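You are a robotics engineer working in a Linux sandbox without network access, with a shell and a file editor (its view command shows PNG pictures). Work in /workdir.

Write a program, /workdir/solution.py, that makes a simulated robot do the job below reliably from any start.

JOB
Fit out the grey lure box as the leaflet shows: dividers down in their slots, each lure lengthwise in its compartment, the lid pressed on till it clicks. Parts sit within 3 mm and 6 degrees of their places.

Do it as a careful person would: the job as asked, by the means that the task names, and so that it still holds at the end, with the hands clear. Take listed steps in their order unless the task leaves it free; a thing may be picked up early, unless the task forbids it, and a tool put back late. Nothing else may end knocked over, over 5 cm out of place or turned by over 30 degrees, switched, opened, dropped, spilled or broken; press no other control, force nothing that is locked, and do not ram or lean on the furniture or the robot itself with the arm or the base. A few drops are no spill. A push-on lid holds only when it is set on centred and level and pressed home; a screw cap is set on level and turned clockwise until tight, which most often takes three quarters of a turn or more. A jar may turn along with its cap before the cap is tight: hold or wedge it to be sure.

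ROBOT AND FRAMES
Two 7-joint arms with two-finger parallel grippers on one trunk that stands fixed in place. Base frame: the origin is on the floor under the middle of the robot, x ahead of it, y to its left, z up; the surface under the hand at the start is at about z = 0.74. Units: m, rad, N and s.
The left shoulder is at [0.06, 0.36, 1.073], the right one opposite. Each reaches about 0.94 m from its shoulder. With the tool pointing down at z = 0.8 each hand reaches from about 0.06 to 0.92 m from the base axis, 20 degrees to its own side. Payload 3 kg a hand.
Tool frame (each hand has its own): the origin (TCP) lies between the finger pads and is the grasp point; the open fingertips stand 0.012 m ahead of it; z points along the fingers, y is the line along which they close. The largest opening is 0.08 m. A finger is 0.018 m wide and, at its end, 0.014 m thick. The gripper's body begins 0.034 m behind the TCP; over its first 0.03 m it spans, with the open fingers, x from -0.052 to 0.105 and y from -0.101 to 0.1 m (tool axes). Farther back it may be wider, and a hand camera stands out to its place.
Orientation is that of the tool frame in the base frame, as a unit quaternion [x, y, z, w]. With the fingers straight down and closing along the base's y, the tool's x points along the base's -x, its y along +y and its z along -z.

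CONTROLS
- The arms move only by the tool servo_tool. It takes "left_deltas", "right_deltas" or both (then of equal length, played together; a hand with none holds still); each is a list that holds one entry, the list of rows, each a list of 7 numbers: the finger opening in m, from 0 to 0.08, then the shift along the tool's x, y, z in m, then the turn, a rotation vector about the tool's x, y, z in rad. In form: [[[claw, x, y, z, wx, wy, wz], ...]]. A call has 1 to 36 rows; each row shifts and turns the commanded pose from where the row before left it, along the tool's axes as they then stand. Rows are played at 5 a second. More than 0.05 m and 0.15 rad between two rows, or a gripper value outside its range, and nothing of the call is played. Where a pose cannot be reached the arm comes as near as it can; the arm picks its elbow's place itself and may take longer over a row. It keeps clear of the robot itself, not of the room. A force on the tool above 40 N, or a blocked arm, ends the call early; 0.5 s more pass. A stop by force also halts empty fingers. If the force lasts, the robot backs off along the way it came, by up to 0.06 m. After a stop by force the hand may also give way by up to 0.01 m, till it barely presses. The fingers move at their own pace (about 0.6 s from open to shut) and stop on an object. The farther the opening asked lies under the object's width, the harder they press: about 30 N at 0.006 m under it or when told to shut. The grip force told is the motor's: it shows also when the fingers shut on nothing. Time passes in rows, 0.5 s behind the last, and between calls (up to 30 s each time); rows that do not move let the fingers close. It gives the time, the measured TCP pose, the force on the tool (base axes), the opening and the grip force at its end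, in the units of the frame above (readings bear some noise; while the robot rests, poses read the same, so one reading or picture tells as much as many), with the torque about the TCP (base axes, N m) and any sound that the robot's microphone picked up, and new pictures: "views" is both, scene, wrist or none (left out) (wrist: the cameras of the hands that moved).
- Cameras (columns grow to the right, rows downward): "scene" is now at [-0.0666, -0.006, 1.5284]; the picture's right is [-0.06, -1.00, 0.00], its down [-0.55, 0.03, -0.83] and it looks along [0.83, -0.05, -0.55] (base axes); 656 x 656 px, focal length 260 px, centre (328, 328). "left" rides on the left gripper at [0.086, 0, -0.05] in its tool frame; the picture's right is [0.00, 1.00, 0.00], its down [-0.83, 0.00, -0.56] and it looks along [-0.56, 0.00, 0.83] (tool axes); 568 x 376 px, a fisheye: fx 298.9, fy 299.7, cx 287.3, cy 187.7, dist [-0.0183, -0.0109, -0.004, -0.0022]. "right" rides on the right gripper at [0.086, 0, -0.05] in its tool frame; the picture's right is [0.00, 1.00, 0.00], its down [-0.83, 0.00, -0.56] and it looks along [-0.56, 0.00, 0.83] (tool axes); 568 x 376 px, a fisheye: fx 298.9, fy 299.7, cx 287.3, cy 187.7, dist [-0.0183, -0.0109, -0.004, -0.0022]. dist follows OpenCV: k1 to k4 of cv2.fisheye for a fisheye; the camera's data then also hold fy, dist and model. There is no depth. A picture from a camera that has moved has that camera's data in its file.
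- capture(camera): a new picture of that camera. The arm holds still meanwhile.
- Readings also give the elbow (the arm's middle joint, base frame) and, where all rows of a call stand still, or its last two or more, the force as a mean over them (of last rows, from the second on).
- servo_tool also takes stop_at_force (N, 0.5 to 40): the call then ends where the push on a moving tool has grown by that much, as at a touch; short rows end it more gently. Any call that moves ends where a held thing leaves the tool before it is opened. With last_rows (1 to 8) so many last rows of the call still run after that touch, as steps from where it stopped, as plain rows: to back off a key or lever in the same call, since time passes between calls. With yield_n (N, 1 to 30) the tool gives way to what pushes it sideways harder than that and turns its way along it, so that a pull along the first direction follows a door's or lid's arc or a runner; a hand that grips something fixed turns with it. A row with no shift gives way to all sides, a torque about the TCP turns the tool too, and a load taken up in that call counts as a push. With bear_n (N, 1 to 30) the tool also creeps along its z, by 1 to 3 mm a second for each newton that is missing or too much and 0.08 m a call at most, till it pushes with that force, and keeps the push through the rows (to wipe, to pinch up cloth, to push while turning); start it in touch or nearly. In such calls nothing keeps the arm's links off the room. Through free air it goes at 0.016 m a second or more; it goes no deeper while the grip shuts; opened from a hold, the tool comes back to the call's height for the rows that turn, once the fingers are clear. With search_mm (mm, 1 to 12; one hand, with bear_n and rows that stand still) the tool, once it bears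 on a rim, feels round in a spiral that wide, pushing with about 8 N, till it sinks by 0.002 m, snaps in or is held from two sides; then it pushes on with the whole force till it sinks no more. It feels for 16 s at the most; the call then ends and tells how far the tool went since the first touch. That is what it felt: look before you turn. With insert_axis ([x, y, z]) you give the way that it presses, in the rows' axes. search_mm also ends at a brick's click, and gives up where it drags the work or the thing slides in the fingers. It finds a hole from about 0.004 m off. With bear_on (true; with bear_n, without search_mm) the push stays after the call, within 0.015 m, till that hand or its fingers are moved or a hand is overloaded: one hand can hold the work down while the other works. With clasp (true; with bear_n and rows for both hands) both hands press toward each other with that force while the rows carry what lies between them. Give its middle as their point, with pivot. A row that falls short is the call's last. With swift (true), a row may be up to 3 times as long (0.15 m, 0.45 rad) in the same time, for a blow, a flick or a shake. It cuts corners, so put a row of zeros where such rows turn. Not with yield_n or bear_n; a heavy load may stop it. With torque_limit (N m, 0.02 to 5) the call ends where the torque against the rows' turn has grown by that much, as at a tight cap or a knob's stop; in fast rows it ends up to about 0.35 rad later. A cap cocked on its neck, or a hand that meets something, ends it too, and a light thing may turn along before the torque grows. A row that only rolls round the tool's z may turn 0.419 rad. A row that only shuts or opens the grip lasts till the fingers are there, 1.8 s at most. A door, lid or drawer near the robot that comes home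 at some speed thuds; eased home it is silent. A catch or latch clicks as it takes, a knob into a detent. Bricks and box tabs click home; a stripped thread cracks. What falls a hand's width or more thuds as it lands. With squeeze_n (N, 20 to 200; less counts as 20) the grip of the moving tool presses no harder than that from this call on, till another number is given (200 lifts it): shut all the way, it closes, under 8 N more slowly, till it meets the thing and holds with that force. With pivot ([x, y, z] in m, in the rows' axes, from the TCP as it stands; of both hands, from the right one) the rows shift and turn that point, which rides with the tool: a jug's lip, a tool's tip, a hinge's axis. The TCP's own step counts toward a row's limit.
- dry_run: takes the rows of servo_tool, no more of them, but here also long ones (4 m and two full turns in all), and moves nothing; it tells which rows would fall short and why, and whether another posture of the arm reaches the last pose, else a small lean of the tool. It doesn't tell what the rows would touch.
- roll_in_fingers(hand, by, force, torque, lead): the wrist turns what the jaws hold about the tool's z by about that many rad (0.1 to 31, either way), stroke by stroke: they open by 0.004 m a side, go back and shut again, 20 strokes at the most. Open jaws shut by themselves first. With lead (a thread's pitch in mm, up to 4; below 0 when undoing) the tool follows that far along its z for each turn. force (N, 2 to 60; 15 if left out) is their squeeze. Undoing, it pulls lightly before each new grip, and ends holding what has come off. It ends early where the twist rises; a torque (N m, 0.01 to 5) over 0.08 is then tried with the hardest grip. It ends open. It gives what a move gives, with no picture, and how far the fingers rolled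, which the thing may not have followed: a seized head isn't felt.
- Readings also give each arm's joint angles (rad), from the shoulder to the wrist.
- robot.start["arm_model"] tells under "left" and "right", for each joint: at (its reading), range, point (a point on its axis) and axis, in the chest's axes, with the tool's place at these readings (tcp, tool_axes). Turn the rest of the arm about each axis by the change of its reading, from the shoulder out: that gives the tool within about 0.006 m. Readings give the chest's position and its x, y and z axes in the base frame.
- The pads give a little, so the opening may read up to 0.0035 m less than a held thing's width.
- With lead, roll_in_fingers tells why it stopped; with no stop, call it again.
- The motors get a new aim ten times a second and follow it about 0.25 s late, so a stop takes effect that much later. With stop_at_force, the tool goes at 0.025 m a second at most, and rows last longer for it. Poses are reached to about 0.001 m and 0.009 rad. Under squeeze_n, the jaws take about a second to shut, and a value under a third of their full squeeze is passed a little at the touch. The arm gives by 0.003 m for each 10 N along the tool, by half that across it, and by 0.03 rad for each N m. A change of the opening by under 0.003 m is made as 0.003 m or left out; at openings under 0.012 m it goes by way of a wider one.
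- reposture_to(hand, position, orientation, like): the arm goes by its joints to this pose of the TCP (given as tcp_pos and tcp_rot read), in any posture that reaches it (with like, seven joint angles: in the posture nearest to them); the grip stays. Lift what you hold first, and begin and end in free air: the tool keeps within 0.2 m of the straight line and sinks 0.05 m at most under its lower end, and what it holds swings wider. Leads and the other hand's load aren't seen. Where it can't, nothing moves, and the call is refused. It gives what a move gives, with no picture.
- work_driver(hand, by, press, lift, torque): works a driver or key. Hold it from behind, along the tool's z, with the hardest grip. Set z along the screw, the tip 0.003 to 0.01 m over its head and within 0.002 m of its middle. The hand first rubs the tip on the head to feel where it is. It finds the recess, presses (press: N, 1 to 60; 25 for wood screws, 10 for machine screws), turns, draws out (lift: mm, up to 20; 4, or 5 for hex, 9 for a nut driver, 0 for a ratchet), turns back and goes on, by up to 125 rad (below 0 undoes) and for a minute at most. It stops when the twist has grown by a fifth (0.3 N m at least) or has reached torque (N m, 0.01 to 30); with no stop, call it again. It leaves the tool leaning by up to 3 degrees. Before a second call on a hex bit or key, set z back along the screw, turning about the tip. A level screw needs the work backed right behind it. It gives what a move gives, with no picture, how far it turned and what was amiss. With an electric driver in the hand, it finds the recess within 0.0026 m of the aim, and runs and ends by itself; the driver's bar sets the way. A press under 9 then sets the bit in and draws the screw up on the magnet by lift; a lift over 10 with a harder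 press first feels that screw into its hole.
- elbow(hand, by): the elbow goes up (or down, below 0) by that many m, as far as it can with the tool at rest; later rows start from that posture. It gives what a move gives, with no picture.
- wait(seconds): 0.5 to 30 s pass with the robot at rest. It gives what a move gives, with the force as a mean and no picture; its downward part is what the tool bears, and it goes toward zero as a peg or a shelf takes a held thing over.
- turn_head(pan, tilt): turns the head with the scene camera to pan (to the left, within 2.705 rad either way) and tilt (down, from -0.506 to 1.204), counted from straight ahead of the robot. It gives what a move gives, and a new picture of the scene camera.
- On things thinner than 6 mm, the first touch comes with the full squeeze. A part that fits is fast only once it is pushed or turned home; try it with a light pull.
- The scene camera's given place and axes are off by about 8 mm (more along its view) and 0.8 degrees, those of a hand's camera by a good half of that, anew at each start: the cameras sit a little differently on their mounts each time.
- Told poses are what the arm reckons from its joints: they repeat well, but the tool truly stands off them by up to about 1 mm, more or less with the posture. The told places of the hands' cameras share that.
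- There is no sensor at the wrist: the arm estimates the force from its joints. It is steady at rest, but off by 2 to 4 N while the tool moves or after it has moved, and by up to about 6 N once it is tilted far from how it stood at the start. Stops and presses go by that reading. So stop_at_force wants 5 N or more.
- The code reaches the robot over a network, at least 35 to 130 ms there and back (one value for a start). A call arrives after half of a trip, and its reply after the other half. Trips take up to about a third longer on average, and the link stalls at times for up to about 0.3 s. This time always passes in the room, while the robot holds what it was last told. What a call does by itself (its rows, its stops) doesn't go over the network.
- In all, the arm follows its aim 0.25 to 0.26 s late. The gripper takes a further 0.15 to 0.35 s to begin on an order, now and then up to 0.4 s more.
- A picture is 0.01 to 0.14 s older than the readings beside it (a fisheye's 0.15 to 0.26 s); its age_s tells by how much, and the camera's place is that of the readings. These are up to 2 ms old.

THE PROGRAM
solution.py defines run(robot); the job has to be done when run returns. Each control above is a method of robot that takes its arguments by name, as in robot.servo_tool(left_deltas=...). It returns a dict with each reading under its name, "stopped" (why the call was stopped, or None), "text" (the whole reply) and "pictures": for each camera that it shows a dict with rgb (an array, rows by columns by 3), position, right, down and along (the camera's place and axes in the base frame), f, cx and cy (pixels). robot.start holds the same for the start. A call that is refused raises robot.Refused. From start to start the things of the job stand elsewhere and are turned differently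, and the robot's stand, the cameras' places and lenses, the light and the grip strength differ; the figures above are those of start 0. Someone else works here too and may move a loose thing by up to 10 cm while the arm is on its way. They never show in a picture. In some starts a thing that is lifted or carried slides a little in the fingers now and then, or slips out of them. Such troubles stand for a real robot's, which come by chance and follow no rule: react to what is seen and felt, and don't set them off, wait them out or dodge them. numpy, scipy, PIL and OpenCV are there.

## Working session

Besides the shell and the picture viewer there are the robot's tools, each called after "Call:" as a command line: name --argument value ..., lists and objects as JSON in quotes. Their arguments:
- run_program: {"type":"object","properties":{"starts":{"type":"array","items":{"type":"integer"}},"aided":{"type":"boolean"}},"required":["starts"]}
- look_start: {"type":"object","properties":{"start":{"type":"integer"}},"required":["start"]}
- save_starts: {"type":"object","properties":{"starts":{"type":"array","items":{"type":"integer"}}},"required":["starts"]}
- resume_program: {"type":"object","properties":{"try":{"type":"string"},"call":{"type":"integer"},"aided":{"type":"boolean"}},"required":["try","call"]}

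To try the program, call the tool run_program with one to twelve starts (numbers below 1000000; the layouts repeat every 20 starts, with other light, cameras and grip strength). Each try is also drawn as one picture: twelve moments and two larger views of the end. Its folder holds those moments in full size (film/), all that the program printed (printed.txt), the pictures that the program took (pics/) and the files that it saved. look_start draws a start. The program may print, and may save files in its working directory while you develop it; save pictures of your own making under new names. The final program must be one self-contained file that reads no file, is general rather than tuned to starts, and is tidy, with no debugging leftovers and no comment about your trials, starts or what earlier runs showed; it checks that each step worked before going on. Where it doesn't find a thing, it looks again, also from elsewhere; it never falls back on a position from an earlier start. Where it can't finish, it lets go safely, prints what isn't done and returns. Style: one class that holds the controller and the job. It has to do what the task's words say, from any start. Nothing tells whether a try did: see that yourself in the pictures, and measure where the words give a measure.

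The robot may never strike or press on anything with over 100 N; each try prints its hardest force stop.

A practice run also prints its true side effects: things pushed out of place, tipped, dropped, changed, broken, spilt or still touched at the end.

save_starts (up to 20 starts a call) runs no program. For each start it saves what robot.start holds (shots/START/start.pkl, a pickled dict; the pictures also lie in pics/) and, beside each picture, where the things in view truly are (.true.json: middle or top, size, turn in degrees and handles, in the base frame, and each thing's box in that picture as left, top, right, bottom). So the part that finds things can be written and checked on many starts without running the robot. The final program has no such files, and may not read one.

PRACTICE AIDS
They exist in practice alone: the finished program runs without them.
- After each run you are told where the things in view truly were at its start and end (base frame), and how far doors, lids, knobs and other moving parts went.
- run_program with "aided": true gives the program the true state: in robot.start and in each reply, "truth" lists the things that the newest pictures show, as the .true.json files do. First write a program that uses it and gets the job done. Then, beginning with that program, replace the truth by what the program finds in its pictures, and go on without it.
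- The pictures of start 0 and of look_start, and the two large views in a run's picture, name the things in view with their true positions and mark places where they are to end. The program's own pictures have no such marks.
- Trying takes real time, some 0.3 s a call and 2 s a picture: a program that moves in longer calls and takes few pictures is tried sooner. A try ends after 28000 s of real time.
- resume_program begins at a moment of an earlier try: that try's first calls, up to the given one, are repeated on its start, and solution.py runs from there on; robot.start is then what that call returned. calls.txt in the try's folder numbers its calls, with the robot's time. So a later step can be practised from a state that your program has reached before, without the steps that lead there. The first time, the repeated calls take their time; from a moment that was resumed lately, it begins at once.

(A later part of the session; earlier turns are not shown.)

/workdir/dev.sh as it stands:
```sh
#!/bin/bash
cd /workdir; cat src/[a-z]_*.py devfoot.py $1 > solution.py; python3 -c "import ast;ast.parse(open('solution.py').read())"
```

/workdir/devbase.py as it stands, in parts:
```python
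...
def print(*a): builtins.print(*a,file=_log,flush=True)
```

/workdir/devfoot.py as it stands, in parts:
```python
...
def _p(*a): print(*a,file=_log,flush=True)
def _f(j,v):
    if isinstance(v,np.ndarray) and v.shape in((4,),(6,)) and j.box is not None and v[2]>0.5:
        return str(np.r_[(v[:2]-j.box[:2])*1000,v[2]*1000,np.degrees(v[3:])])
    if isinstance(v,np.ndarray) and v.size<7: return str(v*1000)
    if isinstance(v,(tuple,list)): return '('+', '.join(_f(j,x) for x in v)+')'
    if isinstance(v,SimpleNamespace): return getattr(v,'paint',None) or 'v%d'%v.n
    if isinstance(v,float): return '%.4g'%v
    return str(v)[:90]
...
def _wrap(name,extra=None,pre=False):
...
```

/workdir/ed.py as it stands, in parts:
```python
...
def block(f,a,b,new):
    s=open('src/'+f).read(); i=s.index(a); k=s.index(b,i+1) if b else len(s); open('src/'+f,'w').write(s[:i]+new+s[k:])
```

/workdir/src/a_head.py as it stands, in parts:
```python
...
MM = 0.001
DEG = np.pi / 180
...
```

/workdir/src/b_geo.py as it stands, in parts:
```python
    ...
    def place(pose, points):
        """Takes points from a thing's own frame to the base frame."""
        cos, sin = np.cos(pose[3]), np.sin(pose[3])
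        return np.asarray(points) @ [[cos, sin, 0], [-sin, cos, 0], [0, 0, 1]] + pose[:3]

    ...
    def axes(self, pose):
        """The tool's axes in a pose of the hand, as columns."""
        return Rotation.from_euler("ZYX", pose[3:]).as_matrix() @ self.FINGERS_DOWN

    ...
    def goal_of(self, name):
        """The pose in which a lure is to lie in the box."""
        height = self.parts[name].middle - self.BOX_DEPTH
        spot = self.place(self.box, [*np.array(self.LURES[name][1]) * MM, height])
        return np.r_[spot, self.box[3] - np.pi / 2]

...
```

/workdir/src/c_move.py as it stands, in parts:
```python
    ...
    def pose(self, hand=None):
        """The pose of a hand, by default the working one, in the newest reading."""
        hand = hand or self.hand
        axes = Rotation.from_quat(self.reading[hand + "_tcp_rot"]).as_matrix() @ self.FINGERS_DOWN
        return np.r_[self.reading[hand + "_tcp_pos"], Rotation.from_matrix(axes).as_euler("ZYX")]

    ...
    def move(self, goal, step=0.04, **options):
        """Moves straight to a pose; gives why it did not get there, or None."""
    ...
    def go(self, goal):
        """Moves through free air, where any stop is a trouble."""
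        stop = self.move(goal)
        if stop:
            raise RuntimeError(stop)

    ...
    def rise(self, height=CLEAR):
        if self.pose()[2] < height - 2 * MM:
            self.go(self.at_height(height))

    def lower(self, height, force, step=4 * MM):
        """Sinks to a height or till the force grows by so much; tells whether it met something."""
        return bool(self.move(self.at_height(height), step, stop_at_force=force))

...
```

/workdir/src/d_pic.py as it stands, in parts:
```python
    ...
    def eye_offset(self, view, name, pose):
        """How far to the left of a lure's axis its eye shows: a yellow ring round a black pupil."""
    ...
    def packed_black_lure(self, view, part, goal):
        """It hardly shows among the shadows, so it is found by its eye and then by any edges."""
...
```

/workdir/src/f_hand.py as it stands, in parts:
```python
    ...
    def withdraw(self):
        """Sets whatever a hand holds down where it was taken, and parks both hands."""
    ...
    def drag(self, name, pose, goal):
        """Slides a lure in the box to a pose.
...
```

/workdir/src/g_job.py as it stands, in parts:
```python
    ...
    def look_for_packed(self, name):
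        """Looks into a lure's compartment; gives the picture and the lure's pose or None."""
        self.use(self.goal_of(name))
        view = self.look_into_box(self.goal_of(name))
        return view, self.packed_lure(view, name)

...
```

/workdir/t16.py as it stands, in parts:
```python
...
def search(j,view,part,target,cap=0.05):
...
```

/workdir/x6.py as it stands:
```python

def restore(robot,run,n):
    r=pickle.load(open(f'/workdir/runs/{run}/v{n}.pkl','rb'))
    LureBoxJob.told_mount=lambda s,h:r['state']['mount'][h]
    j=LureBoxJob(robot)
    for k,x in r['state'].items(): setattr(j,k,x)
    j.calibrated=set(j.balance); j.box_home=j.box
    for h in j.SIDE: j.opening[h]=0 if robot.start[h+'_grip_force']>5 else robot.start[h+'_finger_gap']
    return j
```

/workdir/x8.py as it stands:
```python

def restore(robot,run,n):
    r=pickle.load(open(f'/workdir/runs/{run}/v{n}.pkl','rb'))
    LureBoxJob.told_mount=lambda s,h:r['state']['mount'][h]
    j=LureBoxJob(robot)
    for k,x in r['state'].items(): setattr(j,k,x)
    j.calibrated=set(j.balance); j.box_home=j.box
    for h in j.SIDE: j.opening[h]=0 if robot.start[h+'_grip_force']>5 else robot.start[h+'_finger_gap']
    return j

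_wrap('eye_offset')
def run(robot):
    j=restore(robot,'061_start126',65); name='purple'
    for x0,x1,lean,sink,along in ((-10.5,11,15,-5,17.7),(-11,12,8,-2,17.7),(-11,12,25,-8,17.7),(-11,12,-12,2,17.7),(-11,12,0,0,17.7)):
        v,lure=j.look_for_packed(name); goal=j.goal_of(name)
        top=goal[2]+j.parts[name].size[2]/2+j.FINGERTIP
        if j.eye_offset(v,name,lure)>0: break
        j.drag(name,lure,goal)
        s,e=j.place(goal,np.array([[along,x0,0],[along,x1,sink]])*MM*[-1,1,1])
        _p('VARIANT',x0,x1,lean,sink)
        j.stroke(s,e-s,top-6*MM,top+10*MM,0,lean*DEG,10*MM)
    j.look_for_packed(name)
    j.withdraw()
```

```bash
cd /workdir && cat > x7.py <<'E'

_wrap('eye_offset')
def run(robot):
    j=restore(robot,'061_start126',65); name='purple'
    for x0,x1,lean,sink in ((7,8.5,0,-13),(9,9,0,-13),(3,9,-10,-13),(5,8,-20,-12)):
        v,lure=j.look_for_packed(name); goal=j.goal_of(name)
        top=goal[2]+j.parts[name].size[2]/2+j.FINGERTIP
        if j.eye_offset(v,name,lure)>0: break
        j.drag(name,lure,np.r_[j.place(goal,[0,-0.008,0]),goal[3]])
        s,e=j.place(goal,np.array([[4,x0,0],[4,x1,sink]])*MM)
        _p('VARIANT',x0,x1,lean,sink)
        over=np.r_[s[:2],j.CLEAR,j.box[3],lean*DEG,0]; over[:2]-=(j.axes(over)@[0,0,j.FINGERTIP])[:2]
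        j.go(over); j.lower(top-8*MM,5,3*MM)
        r=j.move(j.pose()+np.r_[e-s,0,0,0],2*MM,stop_at_force=15); _p('after',_f(j,j.pose()),bool(r))
        j.move(j.pose()+[0.002,0,0,0,0,0]); j.rise(j.CLEAR+0.02)
    j.look_for_packed(name)
    j.withdraw()
E
cat x6.py x7.py > x8.py; ./dev.sh x8.py
```

```text
(no output)
```

Call:
resume_program --try "runs/061_start126" --call 239 --aided true

```text
start 126: the program ran to its end; ended at 414 s after 58 calls; force stops 0; side effects: none; picture: runs/064_start126/film.png
truly, at the start (base frame, m): orange divider middle [0.408, -0.165, 0.771], turned -90.0 degrees; orange divider middle [0.408, -0.207, 0.771], turned -90.0 degrees; orange divider middle [0.408, -0.249, 0.771], turned -90.0 degrees; orange divider middle [0.408, -0.291, 0.771], turned -90.0 degrees; green minnow lure middle [0.53, -0.195, 0.762], turned -76.0 degrees; blue minnow lure middle [0.605, 0.06, 0.762], turned -76.0 degrees; pink popper lure middle [0.475, -0.195, 0.763], turned -88.0 degrees; purple pencil lure middle [0.605, -0.07, 0.762], turned -76.0 degrees; red crankbait lure middle [0.475, -0.305, 0.763], turned -81.0 degrees; yellow crankbait lure middle [0.625, 0.17, 0.763], turned -81.0 degrees; black crankbait lure middle [0.585, -0.195, 0.763], turned -81.0 degrees; clear lid middle [0.48, 0.252, 0.767], turned -90.0 degrees; lure box leaflet middle [0.795, 0.017, 0.873], turned -88.0 degrees; lure packing board middle [0.52, 0.0, 0.753], turned -90.0 degrees; grey lure box middle [0.475, 0.0, 0.771], turned -90.0 degrees
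truly, at the end (base frame, m): orange divider middle [0.518, 0.0, 0.772], turned -89.0 degrees; orange divider middle [0.474, 0.0, 0.772], turned -89.0 degrees; orange divider middle [0.429, 0.035, 0.772], turned -89.0 degrees; orange divider middle [0.43, -0.036, 0.772], turned -89.0 degrees; green minnow lure middle [0.517, 0.047, 0.766], turned -65.0 degrees; blue minnow lure middle [0.518, -0.056, 0.766], turned -65.0 degrees; pink popper lure middle [0.473, 0.048, 0.767], turned -87.0 degrees; purple pencil lure middle [0.467, -0.054, 0.766], turned 113.0 degrees; red crankbait lure middle [0.428, 0.067, 0.767], turned -76.0 degrees; yellow crankbait lure middle [0.433, -0.007, 0.767], turned -82.0 degrees; black crankbait lure middle [0.431, -0.072, 0.767], turned -75.0 degrees; clear lid middle [0.48, 0.252, 0.767], turned -90.0 degrees
```

```bash
cd /workdir && grep -v -E 'see_box|drag|eye_off' runs/064_start126/log.txt | sed -E 's/TRUE est-true \[[^]]*\]//; s/= \[[^]]*\] err//; s/ F \[.*//' | cut -c1-150 | head -30
```

```text
- packed_lure (v1, purple)  [-0.  -0.3 -0.  -0.5]  rel.box [  0. -54.] yaw 107.0 tilt 90 z [0.758, 0.775]
 - lower (0.7825, 5, 0.003) = True at [ -3.6 -53.4 787.8  -0.5  -0.2   0.1]
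VARIANT 7 8.5 0 -13
- lower (0.7805, 5, 0.003) = True at [  6.9 -57.4 787.6  -0.    0.2  -0.2]
after [ 10.3 -57.5 784.2   0.    0.   -0.2] True
- packed_lure (v2, purple)  [-8.  -0.3 -0.   0. ]  rel.box [ -7. -54.] yaw 115.0 tilt 90 z [0.758, 0.775]
 - lower (0.7832, 5, 0.003) = True at [ -7.8 -53.3 788.    0.2  -0.    0.2]
VARIANT 9 9 0 -13
- lower (0.7812, 5, 0.003) = True at [ 10.8 -58.3 785.3   0.2  -0.    0.2]
after [ 10.9 -58.2 772.2   0.1  -0.    0.2] False
- packed_lure (v3, purple)  [-8.9 -2.1  0.  -4.4]  rel.box [ -7. -56.] yaw 15.0 tilt 90 z [0.758, 0.775]
 - lower (0.7831, 5, 0.003) = True at [ -7.  -54.5 787.8  -1.3  -0.1   0.1]
VARIANT 3 9 -10 -13
- lower (0.7811, 5, 0.003) = True at [  1.6 -57.2 789.2   0.8  -9.9  -0.1]
after [  8.1 -57.3 789.3   0.9 -10.1  -0.3] True
- packed_lure (v4, purple)  [-8.1 -0.5  0.  -1.3]  rel.box [ -7. -54.] yaw 115.0 tilt 90 z [0.758, 0.775]
 - lower (0.7827, 5, 0.003) = True at [ -6.6 -52.8 787.8   0.2  -0.    0.2]
VARIANT 5 8 -20 -12
- lower (0.7807, 5, 0.003) = True at [  2.  -57.1 790.2   1.  -20.   -0.2]
after [  6.  -56.7 789.3   1.  -20.3  -0.2] True
- packed_lure (v5, purple)  [-7.9 -0.8  0.  -2.5]  rel.box [ -7. -54.] yaw 113.0 tilt 90 z [0.758, 0.775]
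> withdraw () t 407.0 left q [0.5 0.6 0.2] max q1 1.02
```

```bash
cd /workdir && cp src_ctx9/g_job.py src_ctx9/f_hand.py src/ && python3 - <<'E'
from ed import *
block('d_pic.py','    def eye_offset(','    def packed_black_lure(','')
E
diff -r src_ctx9 src | grep -c '^[<>]'; cat src/[a-z]_*.py > solution.py; cp solution.py final_v1.py; python3 - <<'E'
import ast,re
s=open('/workdir/solution.py').read(); t=ast.parse(s)
print(len(s.splitlines()),'lines; longest',max(map(len,s.splitlines())))
print([type(n).__name__+':'+getattr(n,'name','') for n in t.body])
print('file/truth use:',re.findall(r'\bopen\(|pickle|truth|imwrite|imread|np\.load|np\.save',s))
c=[n for n in t.body if isinstance(n,ast.ClassDef)][0]
print('unused methods:',[f.name for f in c.body if isinstance(f,ast.FunctionDef) and not f.name.startswith('__') and not re.search(r'\.'+f.name+r'\b',s)])
consts=[x.id for n in c.body if isinstance(n,ast.Assign) for x in ast.walk(n.targets[0]) if isinstance(x,ast.Name)]
print('unused consts:',[k for k in consts if len(re.findall(r'\b'+k+r'\b',s))<2])
E
md5sum solution.py
```

```text
17
1550 lines; longest 100
['Expr:', 'ImportFrom:', 'Import:', 'Import:', 'ImportFrom:', 'ImportFrom:', 'ImportFrom:', 'Assign:', 'Assign:', 'ClassDef:LureBoxJob', 'FunctionDef:run']
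file/truth use: []
unused methods: []
unused consts: []
4a526dadd6983d80172e94081a496cd7  solution.py
```

Call:
run_program --starts '[200,201,202,203,204,205,206,207,208,209]'

```text
start 200: the program ran to its end; ended at 584 s after 414 calls; force stops 0; side effects: none; picture: runs/065_start200/film.png
truly, at the start (base frame, m): orange divider middle [0.558, -0.215, 0.771], turned -90.0 degrees; orange divider middle [0.558, -0.257, 0.771], turned -90.0 degrees; orange divider middle [0.558, -0.299, 0.771], turned -90.0 degrees; orange divider middle [0.558, -0.341, 0.771], turned -90.0 degrees; green minnow lure middle [0.68, -0.245, 0.762], turned -76.0 degrees; blue minnow lure middle [0.755, 0.01, 0.762], turned -76.0 degrees; pink popper lure middle [0.625, -0.245, 0.763], turned -88.0 degrees; purple pencil lure middle [0.755, -0.12, 0.762], turned -76.0 degrees; red crankbait lure middle [0.625, -0.355, 0.763], turned -81.0 degrees; yellow crankbait lure middle [0.775, 0.12, 0.763], turned -81.0 degrees; black crankbait lure middle [0.735, -0.245, 0.763], turned -81.0 degrees; clear lid middle [0.625, 0.223, 0.767], turned 61.0 degrees; grey lure box middle [0.625, -0.05, 0.771], turned -90.0 degrees; lure packing board middle [0.67, -0.05, 0.753], turned -90.0 degrees
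truly, at the end (base frame, m): orange divider middle [0.668, -0.049, 0.772], turned -90.0 degrees; orange divider middle [0.625, -0.049, 0.772], turned -90.0 degrees; orange divider middle [0.58, -0.013, 0.772], turned -90.0 degrees; orange divider middle [0.58, -0.084, 0.772], turned -90.0 degrees; green minnow lure middle [0.669, 0.004, 0.766], turned -73.0 degrees; blue minnow lure middle [0.669, -0.102, 0.766], turned -73.0 degrees; pink popper lure middle [0.624, 0.004, 0.767], turned -87.0 degrees; purple pencil lure middle [0.625, -0.101, 0.766], turned -72.0 degrees; red crankbait lure middle [0.579, 0.021, 0.767], turned -78.0 degrees; yellow crankbait lure middle [0.581, -0.049, 0.767], turned -78.0 degrees; black crankbait lure middle [0.581, -0.121, 0.767], turned -82.0 degrees; clear lid middle [0.624, -0.049, 0.794], turned 90.0 degrees
Trouble: the pink does not show where it was last seen
The box is fitted out.

start 201: the program ran to its end; ended at 450 s after 334 calls; force stops 0; side effects: none; picture: runs/065_start201/film.png
truly, at the start (base frame, m): orange divider middle [0.558, -0.015, 0.771], turned -90.0 degrees; orange divider middle [0.558, -0.057, 0.771], turned -90.0 degrees; orange divider middle [0.558, -0.099, 0.771], turned -90.0 degrees; orange divider middle [0.558, -0.141, 0.771], turned -90.0 degrees; green minnow lure middle [0.68, -0.045, 0.762], turned -75.0 degrees; blue minnow lure middle [0.755, 0.21, 0.762], turned -75.0 degrees; pink popper lure middle [0.625, -0.045, 0.763], turned -88.0 degrees; purple pencil lure middle [0.755, 0.08, 0.762], turned -74.0 degrees; red crankbait lure middle [0.625, -0.155, 0.763], turned -80.0 degrees; yellow crankbait lure middle [0.775, 0.32, 0.763], turned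 -80.0 degrees; black crankbait lure middle [0.735, -0.045, 0.763], turned -80.0 degrees; clear lid middle [0.605, 0.495, 0.767], turned 104.0 degrees; grey lure box middle [0.625, 0.15, 0.771], turned -90.0 degrees; lure packing board middle [0.67, 0.15, 0.753], turned -90.0 degrees
truly, at the end (base frame, m): orange divider middle [0.667, 0.152, 0.772], turned -90.0 degrees; orange divider middle [0.624, 0.152, 0.772], turned -90.0 degrees; orange divider middle [0.579, 0.187, 0.772], turned -90.0 degrees; orange divider middle [0.579, 0.117, 0.772], turned -90.0 degrees; green minnow lure middle [0.668, 0.204, 0.766], turned -75.0 degrees; blue minnow lure middle [0.667, 0.101, 0.766], turned -75.0 degrees; pink popper lure middle [0.624, 0.205, 0.767], turned -89.0 degrees; purple pencil lure middle [0.624, 0.1, 0.766], turned -75.0 degrees; red crankbait lure middle [0.58, 0.222, 0.767], turned -81.0 degrees; yellow crankbait lure middle [0.579, 0.152, 0.767], turned -80.0 degrees; black crankbait lure middle [0.579, 0.08, 0.767], turned -83.0 degrees; clear lid middle [0.623, 0.152, 0.794], turned 90.0 degrees
The box is fitted out.

start 202: the program ran to its end; ended at 549 s after 418 calls; force stops 0; side effects: none; picture: runs/065_start202/film.png
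truly, at the start (base frame, m): orange divider middle [0.408, -0.165, 0.771], turned -90.0 degrees; orange divider middle [0.408, -0.207, 0.771], turned -90.0 degrees; orange divider middle [0.408, -0.249, 0.771], turned -90.0 degrees; orange divider middle [0.408, -0.291, 0.771], turned -90.0 degrees; green minnow lure middle [0.53, -0.195, 0.762], turned -75.0 degrees; blue minnow lure middle [0.605, 0.06, 0.762], turned -75.0 degrees; pink popper lure middle [0.475, -0.195, 0.763], turned -88.0 degrees; purple pencil lure middle [0.605, -0.07, 0.762], turned -75.0 degrees; red crankbait lure middle [0.475, -0.305, 0.763], turned -81.0 degrees; yellow crankbait lure middle [0.625, 0.17, 0.763], turned -81.0 degrees; black crankbait lure middle [0.585, -0.195, 0.763], turned -81.0 degrees; clear lid middle [0.466, 0.24, 0.767], turned -14.0 degrees; grey lure box middle [0.475, 0.0, 0.771], turned -90.0 degrees; lure packing board middle [0.52, 0.0, 0.753], turned -90.0 degrees; lure box leaflet middle [0.819, 0.022, 0.873], turned -88.0 degrees
truly, at the end (base frame, m): orange divider middle [0.515, -0.001, 0.772], turned -90.0 degrees; orange divider middle [0.471, -0.001, 0.772], turned -90.0 degrees; orange divider middle [0.428, 0.034, 0.772], turned -90.0 degrees; orange divider middle [0.427, -0.036, 0.772], turned -90.0 degrees; green minnow lure middle [0.516, 0.052, 0.766], turned -76.0 degrees; blue minnow lure middle [0.516, -0.054, 0.766], turned -76.0 degrees; pink popper lure middle [0.472, 0.051, 0.767], turned -89.0 degrees; purple pencil lure middle [0.473, -0.054, 0.766], turned -76.0 degrees; red crankbait lure middle [0.429, 0.07, 0.767], turned -81.0 degrees; yellow crankbait lure middle [0.428, -0.001, 0.767], turned -80.0 degrees; black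 crankbait lure middle [0.428, -0.072, 0.767], turned -83.0 degrees; clear lid middle [0.472, -0.001, 0.794], turned -90.0 degrees
Trouble: the green does not show where it was last seen
Trouble: the yellow lies too near the leaflet
Trouble: the lid does not go over the box's rim
The box is fitted out.

start 203: the program ran to its end; ended at 450 s after 330 calls; force stops 0; side effects: none; picture: runs/065_start203/film.png
truly, at the start (base frame, m): orange divider middle [0.508, -0.165, 0.771], turned -90.0 degrees; orange divider middle [0.508, -0.207, 0.771], turned -90.0 degrees; orange divider middle [0.508, -0.249, 0.771], turned -90.0 degrees; orange divider middle [0.508, -0.291, 0.771], turned -90.0 degrees; green minnow lure middle [0.63, -0.195, 0.762], turned -76.0 degrees; blue minnow lure middle [0.705, 0.06, 0.762], turned -76.0 degrees; pink popper lure middle [0.575, -0.195, 0.763], turned -88.0 degrees; purple pencil lure middle [0.705, -0.07, 0.762], turned -76.0 degrees; red crankbait lure middle [0.575, -0.305, 0.763], turned -81.0 degrees; yellow crankbait lure middle [0.725, 0.17, 0.763], turned -81.0 degrees; black crankbait lure middle [0.685, -0.195, 0.763], turned -81.0 degrees; clear lid middle [0.58, 0.252, 0.767], turned -90.0 degrees; grey lure box middle [0.575, 0.0, 0.771], turned -90.0 degrees; lure packing board middle [0.62, 0.0, 0.753], turned -90.0 degrees; lure box leaflet middle [0.919, -0.03, 0.873], turned -82.0 degrees
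truly, at the end (base frame, m): orange divider middle [0.618, 0.001, 0.772], turned -90.0 degrees; orange divider middle [0.573, 0.002, 0.772], turned -91.0 degrees; orange divider middle [0.529, 0.037, 0.772], turned -90.0 degrees; orange divider middle [0.529, -0.034, 0.772], turned -90.0 degrees; green minnow lure middle [0.619, 0.054, 0.766], turned -74.0 degrees; blue minnow lure middle [0.617, -0.051, 0.766], turned -75.0 degrees; pink popper lure middle [0.574, 0.054, 0.767], turned -89.0 degrees; purple pencil lure middle [0.573, -0.051, 0.766], turned -75.0 degrees; red crankbait lure middle [0.53, 0.072, 0.767], turned -79.0 degrees; yellow crankbait lure middle [0.529, 0.002, 0.767], turned -79.0 degrees; black crankbait lure middle [0.529, -0.069, 0.767], turned -83.0 degrees; clear lid middle [0.573, 0.002, 0.794], turned -90.0 degrees
The box is fitted out.

start 204: the program ran to its end; ended at 512 s after 368 calls; force stops 0; side effects: none; picture: runs/065_start204/film.png
truly, at the start (base frame, m): orange divider middle [0.508, -0.215, 0.771], turned -90.0 degrees; orange divider middle [0.508, -0.257, 0.771], turned -90.0 degrees; orange divider middle [0.508, -0.299, 0.771], turned -90.0 degrees; orange divider middle [0.508, -0.341, 0.771], turned -90.0 degrees; green minnow lure middle [0.63, -0.245, 0.762], turned -75.0 degrees; blue minnow lure middle [0.705, 0.01, 0.762], turned -75.0 degrees; pink popper lure middle [0.575, -0.245, 0.763], turned -88.0 degrees; purple pencil lure middle [0.705, -0.12, 0.762], turned -74.0 degrees; red crankbait lure middle [0.575, -0.355, 0.763], turned -80.0 degrees; yellow crankbait lure middle [0.725, 0.12, 0.763], turned -80.0 degrees; black crankbait lure middle [0.685, -0.245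, 0.763], turned -80.0 degrees; clear lid middle [0.557, 0.187, 0.767], turned 91.0 degrees; grey lure box middle [0.575, -0.05, 0.771], turned -90.0 degrees; lure packing board middle [0.62, -0.05, 0.753], turned -90.0 degrees; lure box leaflet middle [0.918, -0.063, 0.873], turned -91.0 degrees
truly, at the end (base frame, m): orange divider middle [0.617, -0.05, 0.772], turned -90.0 degrees; orange divider middle [0.573, -0.049, 0.772], turned -90.0 degrees; orange divider middle [0.529, -0.013, 0.772], turned -90.0 degrees; orange divider middle [0.529, -0.084, 0.772], turned -90.0 degrees; green minnow lure middle [0.618, 0.004, 0.766], turned -74.0 degrees; blue minnow lure middle [0.617, -0.102, 0.766], turned -74.0 degrees; pink popper lure middle [0.573, 0.003, 0.767], turned -88.0 degrees; purple pencil lure middle [0.574, -0.102, 0.766], turned -74.0 degrees; red crankbait lure middle [0.529, 0.021, 0.767], turned -80.0 degrees; yellow crankbait lure middle [0.529, -0.048, 0.767], turned -80.0 degrees; black crankbait lure middle [0.528, -0.12, 0.767], turned -83.0 degrees; clear lid middle [0.573, -0.049, 0.794], turned 90.0 degrees
Trouble: the blue does not show where it was last seen
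The box is fitted out.

start 205: the program ran to its end; ended at 404 s after 313 calls; force stops 0; side effects: none; picture: runs/065_start205/film.png
truly, at the start (base frame, m): orange divider middle [0.408, -0.015, 0.771], turned -90.0 degrees; orange divider middle [0.408, -0.057, 0.771], turned -90.0 degrees; orange divider middle [0.408, -0.099, 0.771], turned -90.0 degrees; orange divider middle [0.408, -0.141, 0.771], turned -90.0 degrees; green minnow lure middle [0.53, -0.045, 0.762], turned -73.0 degrees; blue minnow lure middle [0.605, 0.21, 0.762], turned -73.0 degrees; pink popper lure middle [0.475, -0.045, 0.763], turned -88.0 degrees; purple pencil lure middle [0.605, 0.08, 0.762], turned -73.0 degrees; red crankbait lure middle [0.475, -0.155, 0.763], turned -79.0 degrees; yellow crankbait lure middle [0.625, 0.32, 0.763], turned -79.0 degrees; black crankbait lure middle [0.585, -0.045, 0.763], turned -79.0 degrees; clear lid middle [0.435, 0.463, 0.767], turned 114.0 degrees; grey lure box middle [0.475, 0.15, 0.771], turned -90.0 degrees; lure packing board middle [0.52, 0.15, 0.753], turned -90.0 degrees; lure box leaflet middle [0.8, 0.119, 0.873], turned -85.0 degrees
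truly, at the end (base frame, m): orange divider middle [0.517, 0.15, 0.772], turned -90.0 degrees; orange divider middle [0.473, 0.15, 0.772], turned -90.0 degrees; orange divider middle [0.429, 0.186, 0.772], turned -90.0 degrees; orange divider middle [0.429, 0.115, 0.772], turned -90.0 degrees; green minnow lure middle [0.518, 0.202, 0.766], turned -75.0 degrees; blue minnow lure middle [0.517, 0.097, 0.766], turned -76.0 degrees; pink popper lure middle [0.474, 0.202, 0.767], turned -88.0 degrees; purple pencil lure middle [0.473, 0.097, 0.766], turned -75.0 degrees; red crankbait lure middle [0.43, 0.221, 0.767], turned -81.0 degrees; yellow crankbait lure middle [0.429, 0.15, 0.767], turned -81.0 degrees; black crankbait lure middle [0.429, 0.079, 0.767], turned -83.0 degrees; clear lid middle [0.473, 0.15, 0.794], turned 90.0 degrees; grey lure box middle [0.473, 0.15, 0.771], turned -90.0 degrees
The box is fitted out.

start 206: the program ran to its end; ended at 443 s after 330 calls; force stops 0; side effects: none; picture: runs/065_start206/film.png
truly, at the start (base frame, m): orange divider middle [0.408, -0.165, 0.771], turned -90.0 degrees; orange divider middle [0.408, -0.207, 0.771], turned -90.0 degrees; orange divider middle [0.408, -0.249, 0.771], turned -90.0 degrees; orange divider middle [0.408, -0.291, 0.771], turned -90.0 degrees; green minnow lure middle [0.53, -0.195, 0.762], turned -76.0 degrees; blue minnow lure middle [0.605, 0.06, 0.762], turned -76.0 degrees; pink popper lure middle [0.475, -0.195, 0.763], turned -88.0 degrees; purple pencil lure middle [0.605, -0.07, 0.762], turned -76.0 degrees; red crankbait lure middle [0.475, -0.305, 0.763], turned -81.0 degrees; yellow crankbait lure middle [0.625, 0.17, 0.763], turned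 -81.0 degrees; black crankbait lure middle [0.585, -0.195, 0.763], turned -81.0 degrees; clear lid middle [0.48, 0.252, 0.767], turned -90.0 degrees; grey lure box middle [0.475, 0.0, 0.771], turned -90.0 degrees; lure packing board middle [0.52, 0.0, 0.753], turned -90.0 degrees; lure box leaflet middle [0.795, 0.017, 0.873], turned -88.0 degrees
truly, at the end (base frame, m): orange divider middle [0.52, 0.0, 0.772], turned -90.0 degrees; orange divider middle [0.475, 0.0, 0.772], turned -90.0 degrees; orange divider middle [0.431, 0.035, 0.772], turned -90.0 degrees; orange divider middle [0.431, -0.035, 0.772], turned -90.0 degrees; green minnow lure middle [0.519, 0.053, 0.766], turned -76.0 degrees; blue minnow lure middle [0.52, -0.053, 0.766], turned -76.0 degrees; pink popper lure middle [0.475, 0.053, 0.767], turned -89.0 degrees; purple pencil lure middle [0.476, -0.053, 0.766], turned -75.0 degrees; red crankbait lure middle [0.431, 0.07, 0.767], turned -82.0 degrees; yellow crankbait lure middle [0.432, 0.0, 0.767], turned -81.0 degrees; black crankbait lure middle [0.431, -0.071, 0.767], turned -83.0 degrees; clear lid middle [0.475, 0.0, 0.794], turned -90.0 degrees
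The box is fitted out.

start 207: the program ran to its end; ended at 433 s after 320 calls; force stops 0; side effects: none; picture: runs/065_start207/film.png
truly, at the start (base frame, m): orange divider middle [0.458, -0.065, 0.771], turned -90.0 degrees; orange divider middle [0.458, -0.107, 0.771], turned -90.0 degrees; orange divider middle [0.458, -0.149, 0.771], turned -90.0 degrees; orange divider middle [0.458, -0.191, 0.771], turned -90.0 degrees; green minnow lure middle [0.58, -0.095, 0.762], turned -76.0 degrees; blue minnow lure middle [0.655, 0.16, 0.762], turned -76.0 degrees; pink popper lure middle [0.525, -0.095, 0.763], turned -88.0 degrees; purple pencil lure middle [0.655, 0.03, 0.762], turned -76.0 degrees; red crankbait lure middle [0.525, -0.205, 0.763], turned -81.0 degrees; yellow crankbait lure middle [0.675, 0.27, 0.763], turned -81.0 degrees; black crankbait lure middle [0.635, -0.095, 0.763], turned -81.0 degrees; clear lid middle [0.53, 0.352, 0.767], turned -90.0 degrees; grey lure box middle [0.525, 0.1, 0.771], turned -90.0 degrees; lure packing board middle [0.57, 0.1, 0.753], turned -90.0 degrees; lure box leaflet middle [0.857, 0.045, 0.873], turned -85.0 degrees
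truly, at the end (base frame, m): orange divider middle [0.569, 0.098, 0.772], turned -90.0 degrees; orange divider middle [0.525, 0.099, 0.772], turned -90.0 degrees; orange divider middle [0.48, 0.134, 0.772], turned -90.0 degrees; orange divider middle [0.481, 0.064, 0.772], turned -90.0 degrees; green minnow lure middle [0.57, 0.152, 0.766], turned -75.0 degrees; blue minnow lure middle [0.569, 0.046, 0.766], turned -75.0 degrees; pink popper lure middle [0.525, 0.151, 0.767], turned -89.0 degrees; purple pencil lure middle [0.525, 0.045, 0.766], turned -74.0 degrees; red crankbait lure middle [0.481, 0.169, 0.767], turned -78.0 degrees; yellow crankbait lure middle [0.481, 0.098, 0.767], turned -80.0 degrees; black crankbait lure middle [0.481, 0.027, 0.767], turned -84.0 degrees; clear lid middle [0.525, 0.099, 0.794], turned -90.0 degrees
Trouble: the green does not show where it was last seen
The box is fitted out.

start 208: the program ran to its end; ended at 465 s after 352 calls; force stops 0; side effects: none; picture: runs/065_start208/film.png
truly, at the start (base frame, m): orange divider middle [0.508, -0.065, 0.771], turned -90.0 degrees; orange divider middle [0.508, -0.107, 0.771], turned -90.0 degrees; orange divider middle [0.508, -0.149, 0.771], turned -90.0 degrees; orange divider middle [0.508, -0.191, 0.771], turned -90.0 degrees; green minnow lure middle [0.63, -0.095, 0.762], turned -77.0 degrees; blue minnow lure middle [0.705, 0.16, 0.762], turned -77.0 degrees; pink popper lure middle [0.575, -0.095, 0.763], turned -88.0 degrees; purple pencil lure middle [0.705, 0.03, 0.762], turned -77.0 degrees; red crankbait lure middle [0.575, -0.205, 0.763], turned -82.0 degrees; yellow crankbait lure middle [0.725, 0.27, 0.763], turned -82.0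 degrees; black crankbait lure middle [0.685, -0.095, 0.763], turned -82.0 degrees; clear lid middle [0.588, 0.378, 0.767], turned -99.0 degrees; grey lure box middle [0.575, 0.1, 0.771], turned -90.0 degrees; lure packing board middle [0.62, 0.1, 0.753], turned -90.0 degrees
truly, at the end (base frame, m): orange divider middle [0.617, 0.101, 0.772], turned -90.0 degrees; orange divider middle [0.572, 0.101, 0.772], turned -90.0 degrees; orange divider middle [0.529, 0.137, 0.772], turned -90.0 degrees; orange divider middle [0.529, 0.066, 0.772], turned -90.0 degrees; green minnow lure middle [0.618, 0.154, 0.766], turned -74.0 degrees; blue minnow lure middle [0.617, 0.049, 0.766], turned -73.0 degrees; pink popper lure middle [0.573, 0.153, 0.767], turned -89.0 degrees; purple pencil lure middle [0.573, 0.049, 0.766], turned -73.0 degrees; red crankbait lure middle [0.528, 0.171, 0.767], turned -80.0 degrees; yellow crankbait lure middle [0.528, 0.101, 0.767], turned -81.0 degrees; black crankbait lure middle [0.528, 0.03, 0.767], turned -81.0 degrees; clear lid middle [0.573, 0.101, 0.794], turned -90.0 degrees
The box is fitted out.

start 209: the program ran to its end; ended at 494 s after 352 calls; force stops 0; side effects: none; picture: runs/065_start209/film.png
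truly, at the start (base frame, m): orange divider middle [0.408, -0.165, 0.771], turned -90.0 degrees; orange divider middle [0.408, -0.207, 0.771], turned -90.0 degrees; orange divider middle [0.408, -0.249, 0.771], turned -90.0 degrees; orange divider middle [0.408, -0.291, 0.771], turned -90.0 degrees; green minnow lure middle [0.53, -0.195, 0.762], turned -75.0 degrees; blue minnow lure middle [0.605, 0.06, 0.762], turned -75.0 degrees; pink popper lure middle [0.475, -0.195, 0.763], turned -88.0 degrees; purple pencil lure middle [0.605, -0.07, 0.762], turned -74.0 degrees; red crankbait lure middle [0.475, -0.305, 0.763], turned -80.0 degrees; yellow crankbait lure middle [0.625, 0.17, 0.763], turned -80.0 degrees; black crankbait lure middle [0.585, -0.195, 0.763], turned -80.0 degrees; clear lid middle [0.455, 0.266, 0.767], turned 58.0 degrees; grey lure box middle [0.475, 0.0, 0.771], turned -90.0 degrees; lure packing board middle [0.52, 0.0, 0.753], turned -90.0 degrees; lure box leaflet middle [0.809, 0.055, 0.873], turned -97.0 degrees
truly, at the end (base frame, m): orange divider middle [0.516, -0.002, 0.772], turned -90.0 degrees; orange divider middle [0.472, -0.002, 0.772], turned -90.0 degrees; orange divider middle [0.429, 0.034, 0.772], turned -90.0 degrees; orange divider middle [0.429, -0.037, 0.772], turned -90.0 degrees; green minnow lure middle [0.518, 0.051, 0.766], turned -75.0 degrees; blue minnow lure middle [0.517, -0.055, 0.766], turned -74.0 degrees; pink popper lure middle [0.473, 0.051, 0.767], turned -89.0 degrees; purple pencil lure middle [0.474, -0.055, 0.766], turned -74.0 degrees; red crankbait lure middle [0.429, 0.069, 0.767], turned -79.0 degrees; yellow crankbait lure middle [0.429, -0.002, 0.767], turned -79.0 degrees;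 black crankbait lure middle [0.429, -0.073, 0.767], turned -80.0 degrees; clear lid middle [0.473, -0.002, 0.794], turned 90.0 degrees
The box is fitted out.
```

```bash
cd /workdir && ls runs/065_start202 runs/065_start202/film | tr '\n' ' '; cat > meas.py <<'E'
import numpy as np,sys
# end positions in mm as told after each try: 4 dividers, green, blue, pink, purple, red, yellow, black, lid
PLAN=np.array([(44.5,0),(0,0),(-44.5,35.3),(-44.5,-35.3),(44.5,53),(44.5,-53),(0,53),(0,-53),(-44.5,70.7),(-44.5,0),(-44.5,-70.7)])
for line in sys.stdin:
    v=np.array(line.split(),float); P=v[1:].reshape(-1,2); e=np.linalg.norm(P[:-1]-P[-1]-PLAN,axis=1)
    print(int(v[0]),'worst divider %.1f mm, worst lure %.1f mm'%(e[:4].max(),e[4:].max()))
E
echo; python3 meas.py <<'E'
200 668 -49 625 -49 580 -13 580 -84 669 4 669 -102 624 4 625 -101 579 21 581 -49 581 -121 624 -49
201 667 152 624 152 579 187 579 117 668 204 667 101 624 205 624 100 580 222 579 152 579 80 623 152
202 515 -1 471 -1 428 34 427 -36 516 52 516 -54 472 51 473 -54 429 70 428 -1 428 -72 472 -1
203 618 1 573 2 529 37 529 -34 619 54 617 -51 574 54 573 -51 530 72 529 2 529 -69 573 2
204 617 -50 573 -49 529 -13 529 -84 618 4 617 -102 573 3 574 -102 529 21 529 -48 528 -120 573 -49
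205 517 150 473 150 429 186 429 115 518 202 517 97 474 202 473 97 430 221 429 150 429 79 473 150
206 520 0 475 0 431 35 431 -35 519 53 520 -53 475 53 476 -53 431 70 432 0 431 -71 475 0
207 569 98 525 99 480 134 481 64 570 152 569 46 525 151 525 45 481 169 481 98 481 27 525 99
208 617 101 572 101 529 137 529 66 618 154 617 49 573 153 573 49 528 171 528 101 528 30 573 101
209 516 -2 472 -2 429 34 429 -37 518 51 517 -55 473 51 474 -55 429 69 429 -2 429 -73 473 -2
E
```

```text
runs/065_start202: calls.txt film film.png pics printed.txt solution.py  runs/065_start202/film: 00_0s.png 01_27s.png 02_50s.png 03_86s.png 04_108s.png 05_138s.png 06_175s.png 07_217s.png 08_274s.png 09_378s.png 10_467s.png 11_549s.png 
200 worst divider 1.0 mm, worst lure 2.0 mm
201 worst divider 1.0 mm, worst lure 2.1 mm
202 worst divider 1.5 mm, worst lure 1.5 mm
203 worst divider 1.1 mm, worst lure 1.8 mm
204 worst divider 1.1 mm, worst lure 1.1 mm
205 worst divider 0.9 mm, worst lure 1.5 mm
206 worst divider 0.6 mm, worst lure 1.5 mm
207 worst divider 1.1 mm, worst lure 1.4 mm
208 worst divider 1.0 mm, worst lure 1.1 mm
209 worst divider 1.5 mm, worst lure 1.0 mm
```

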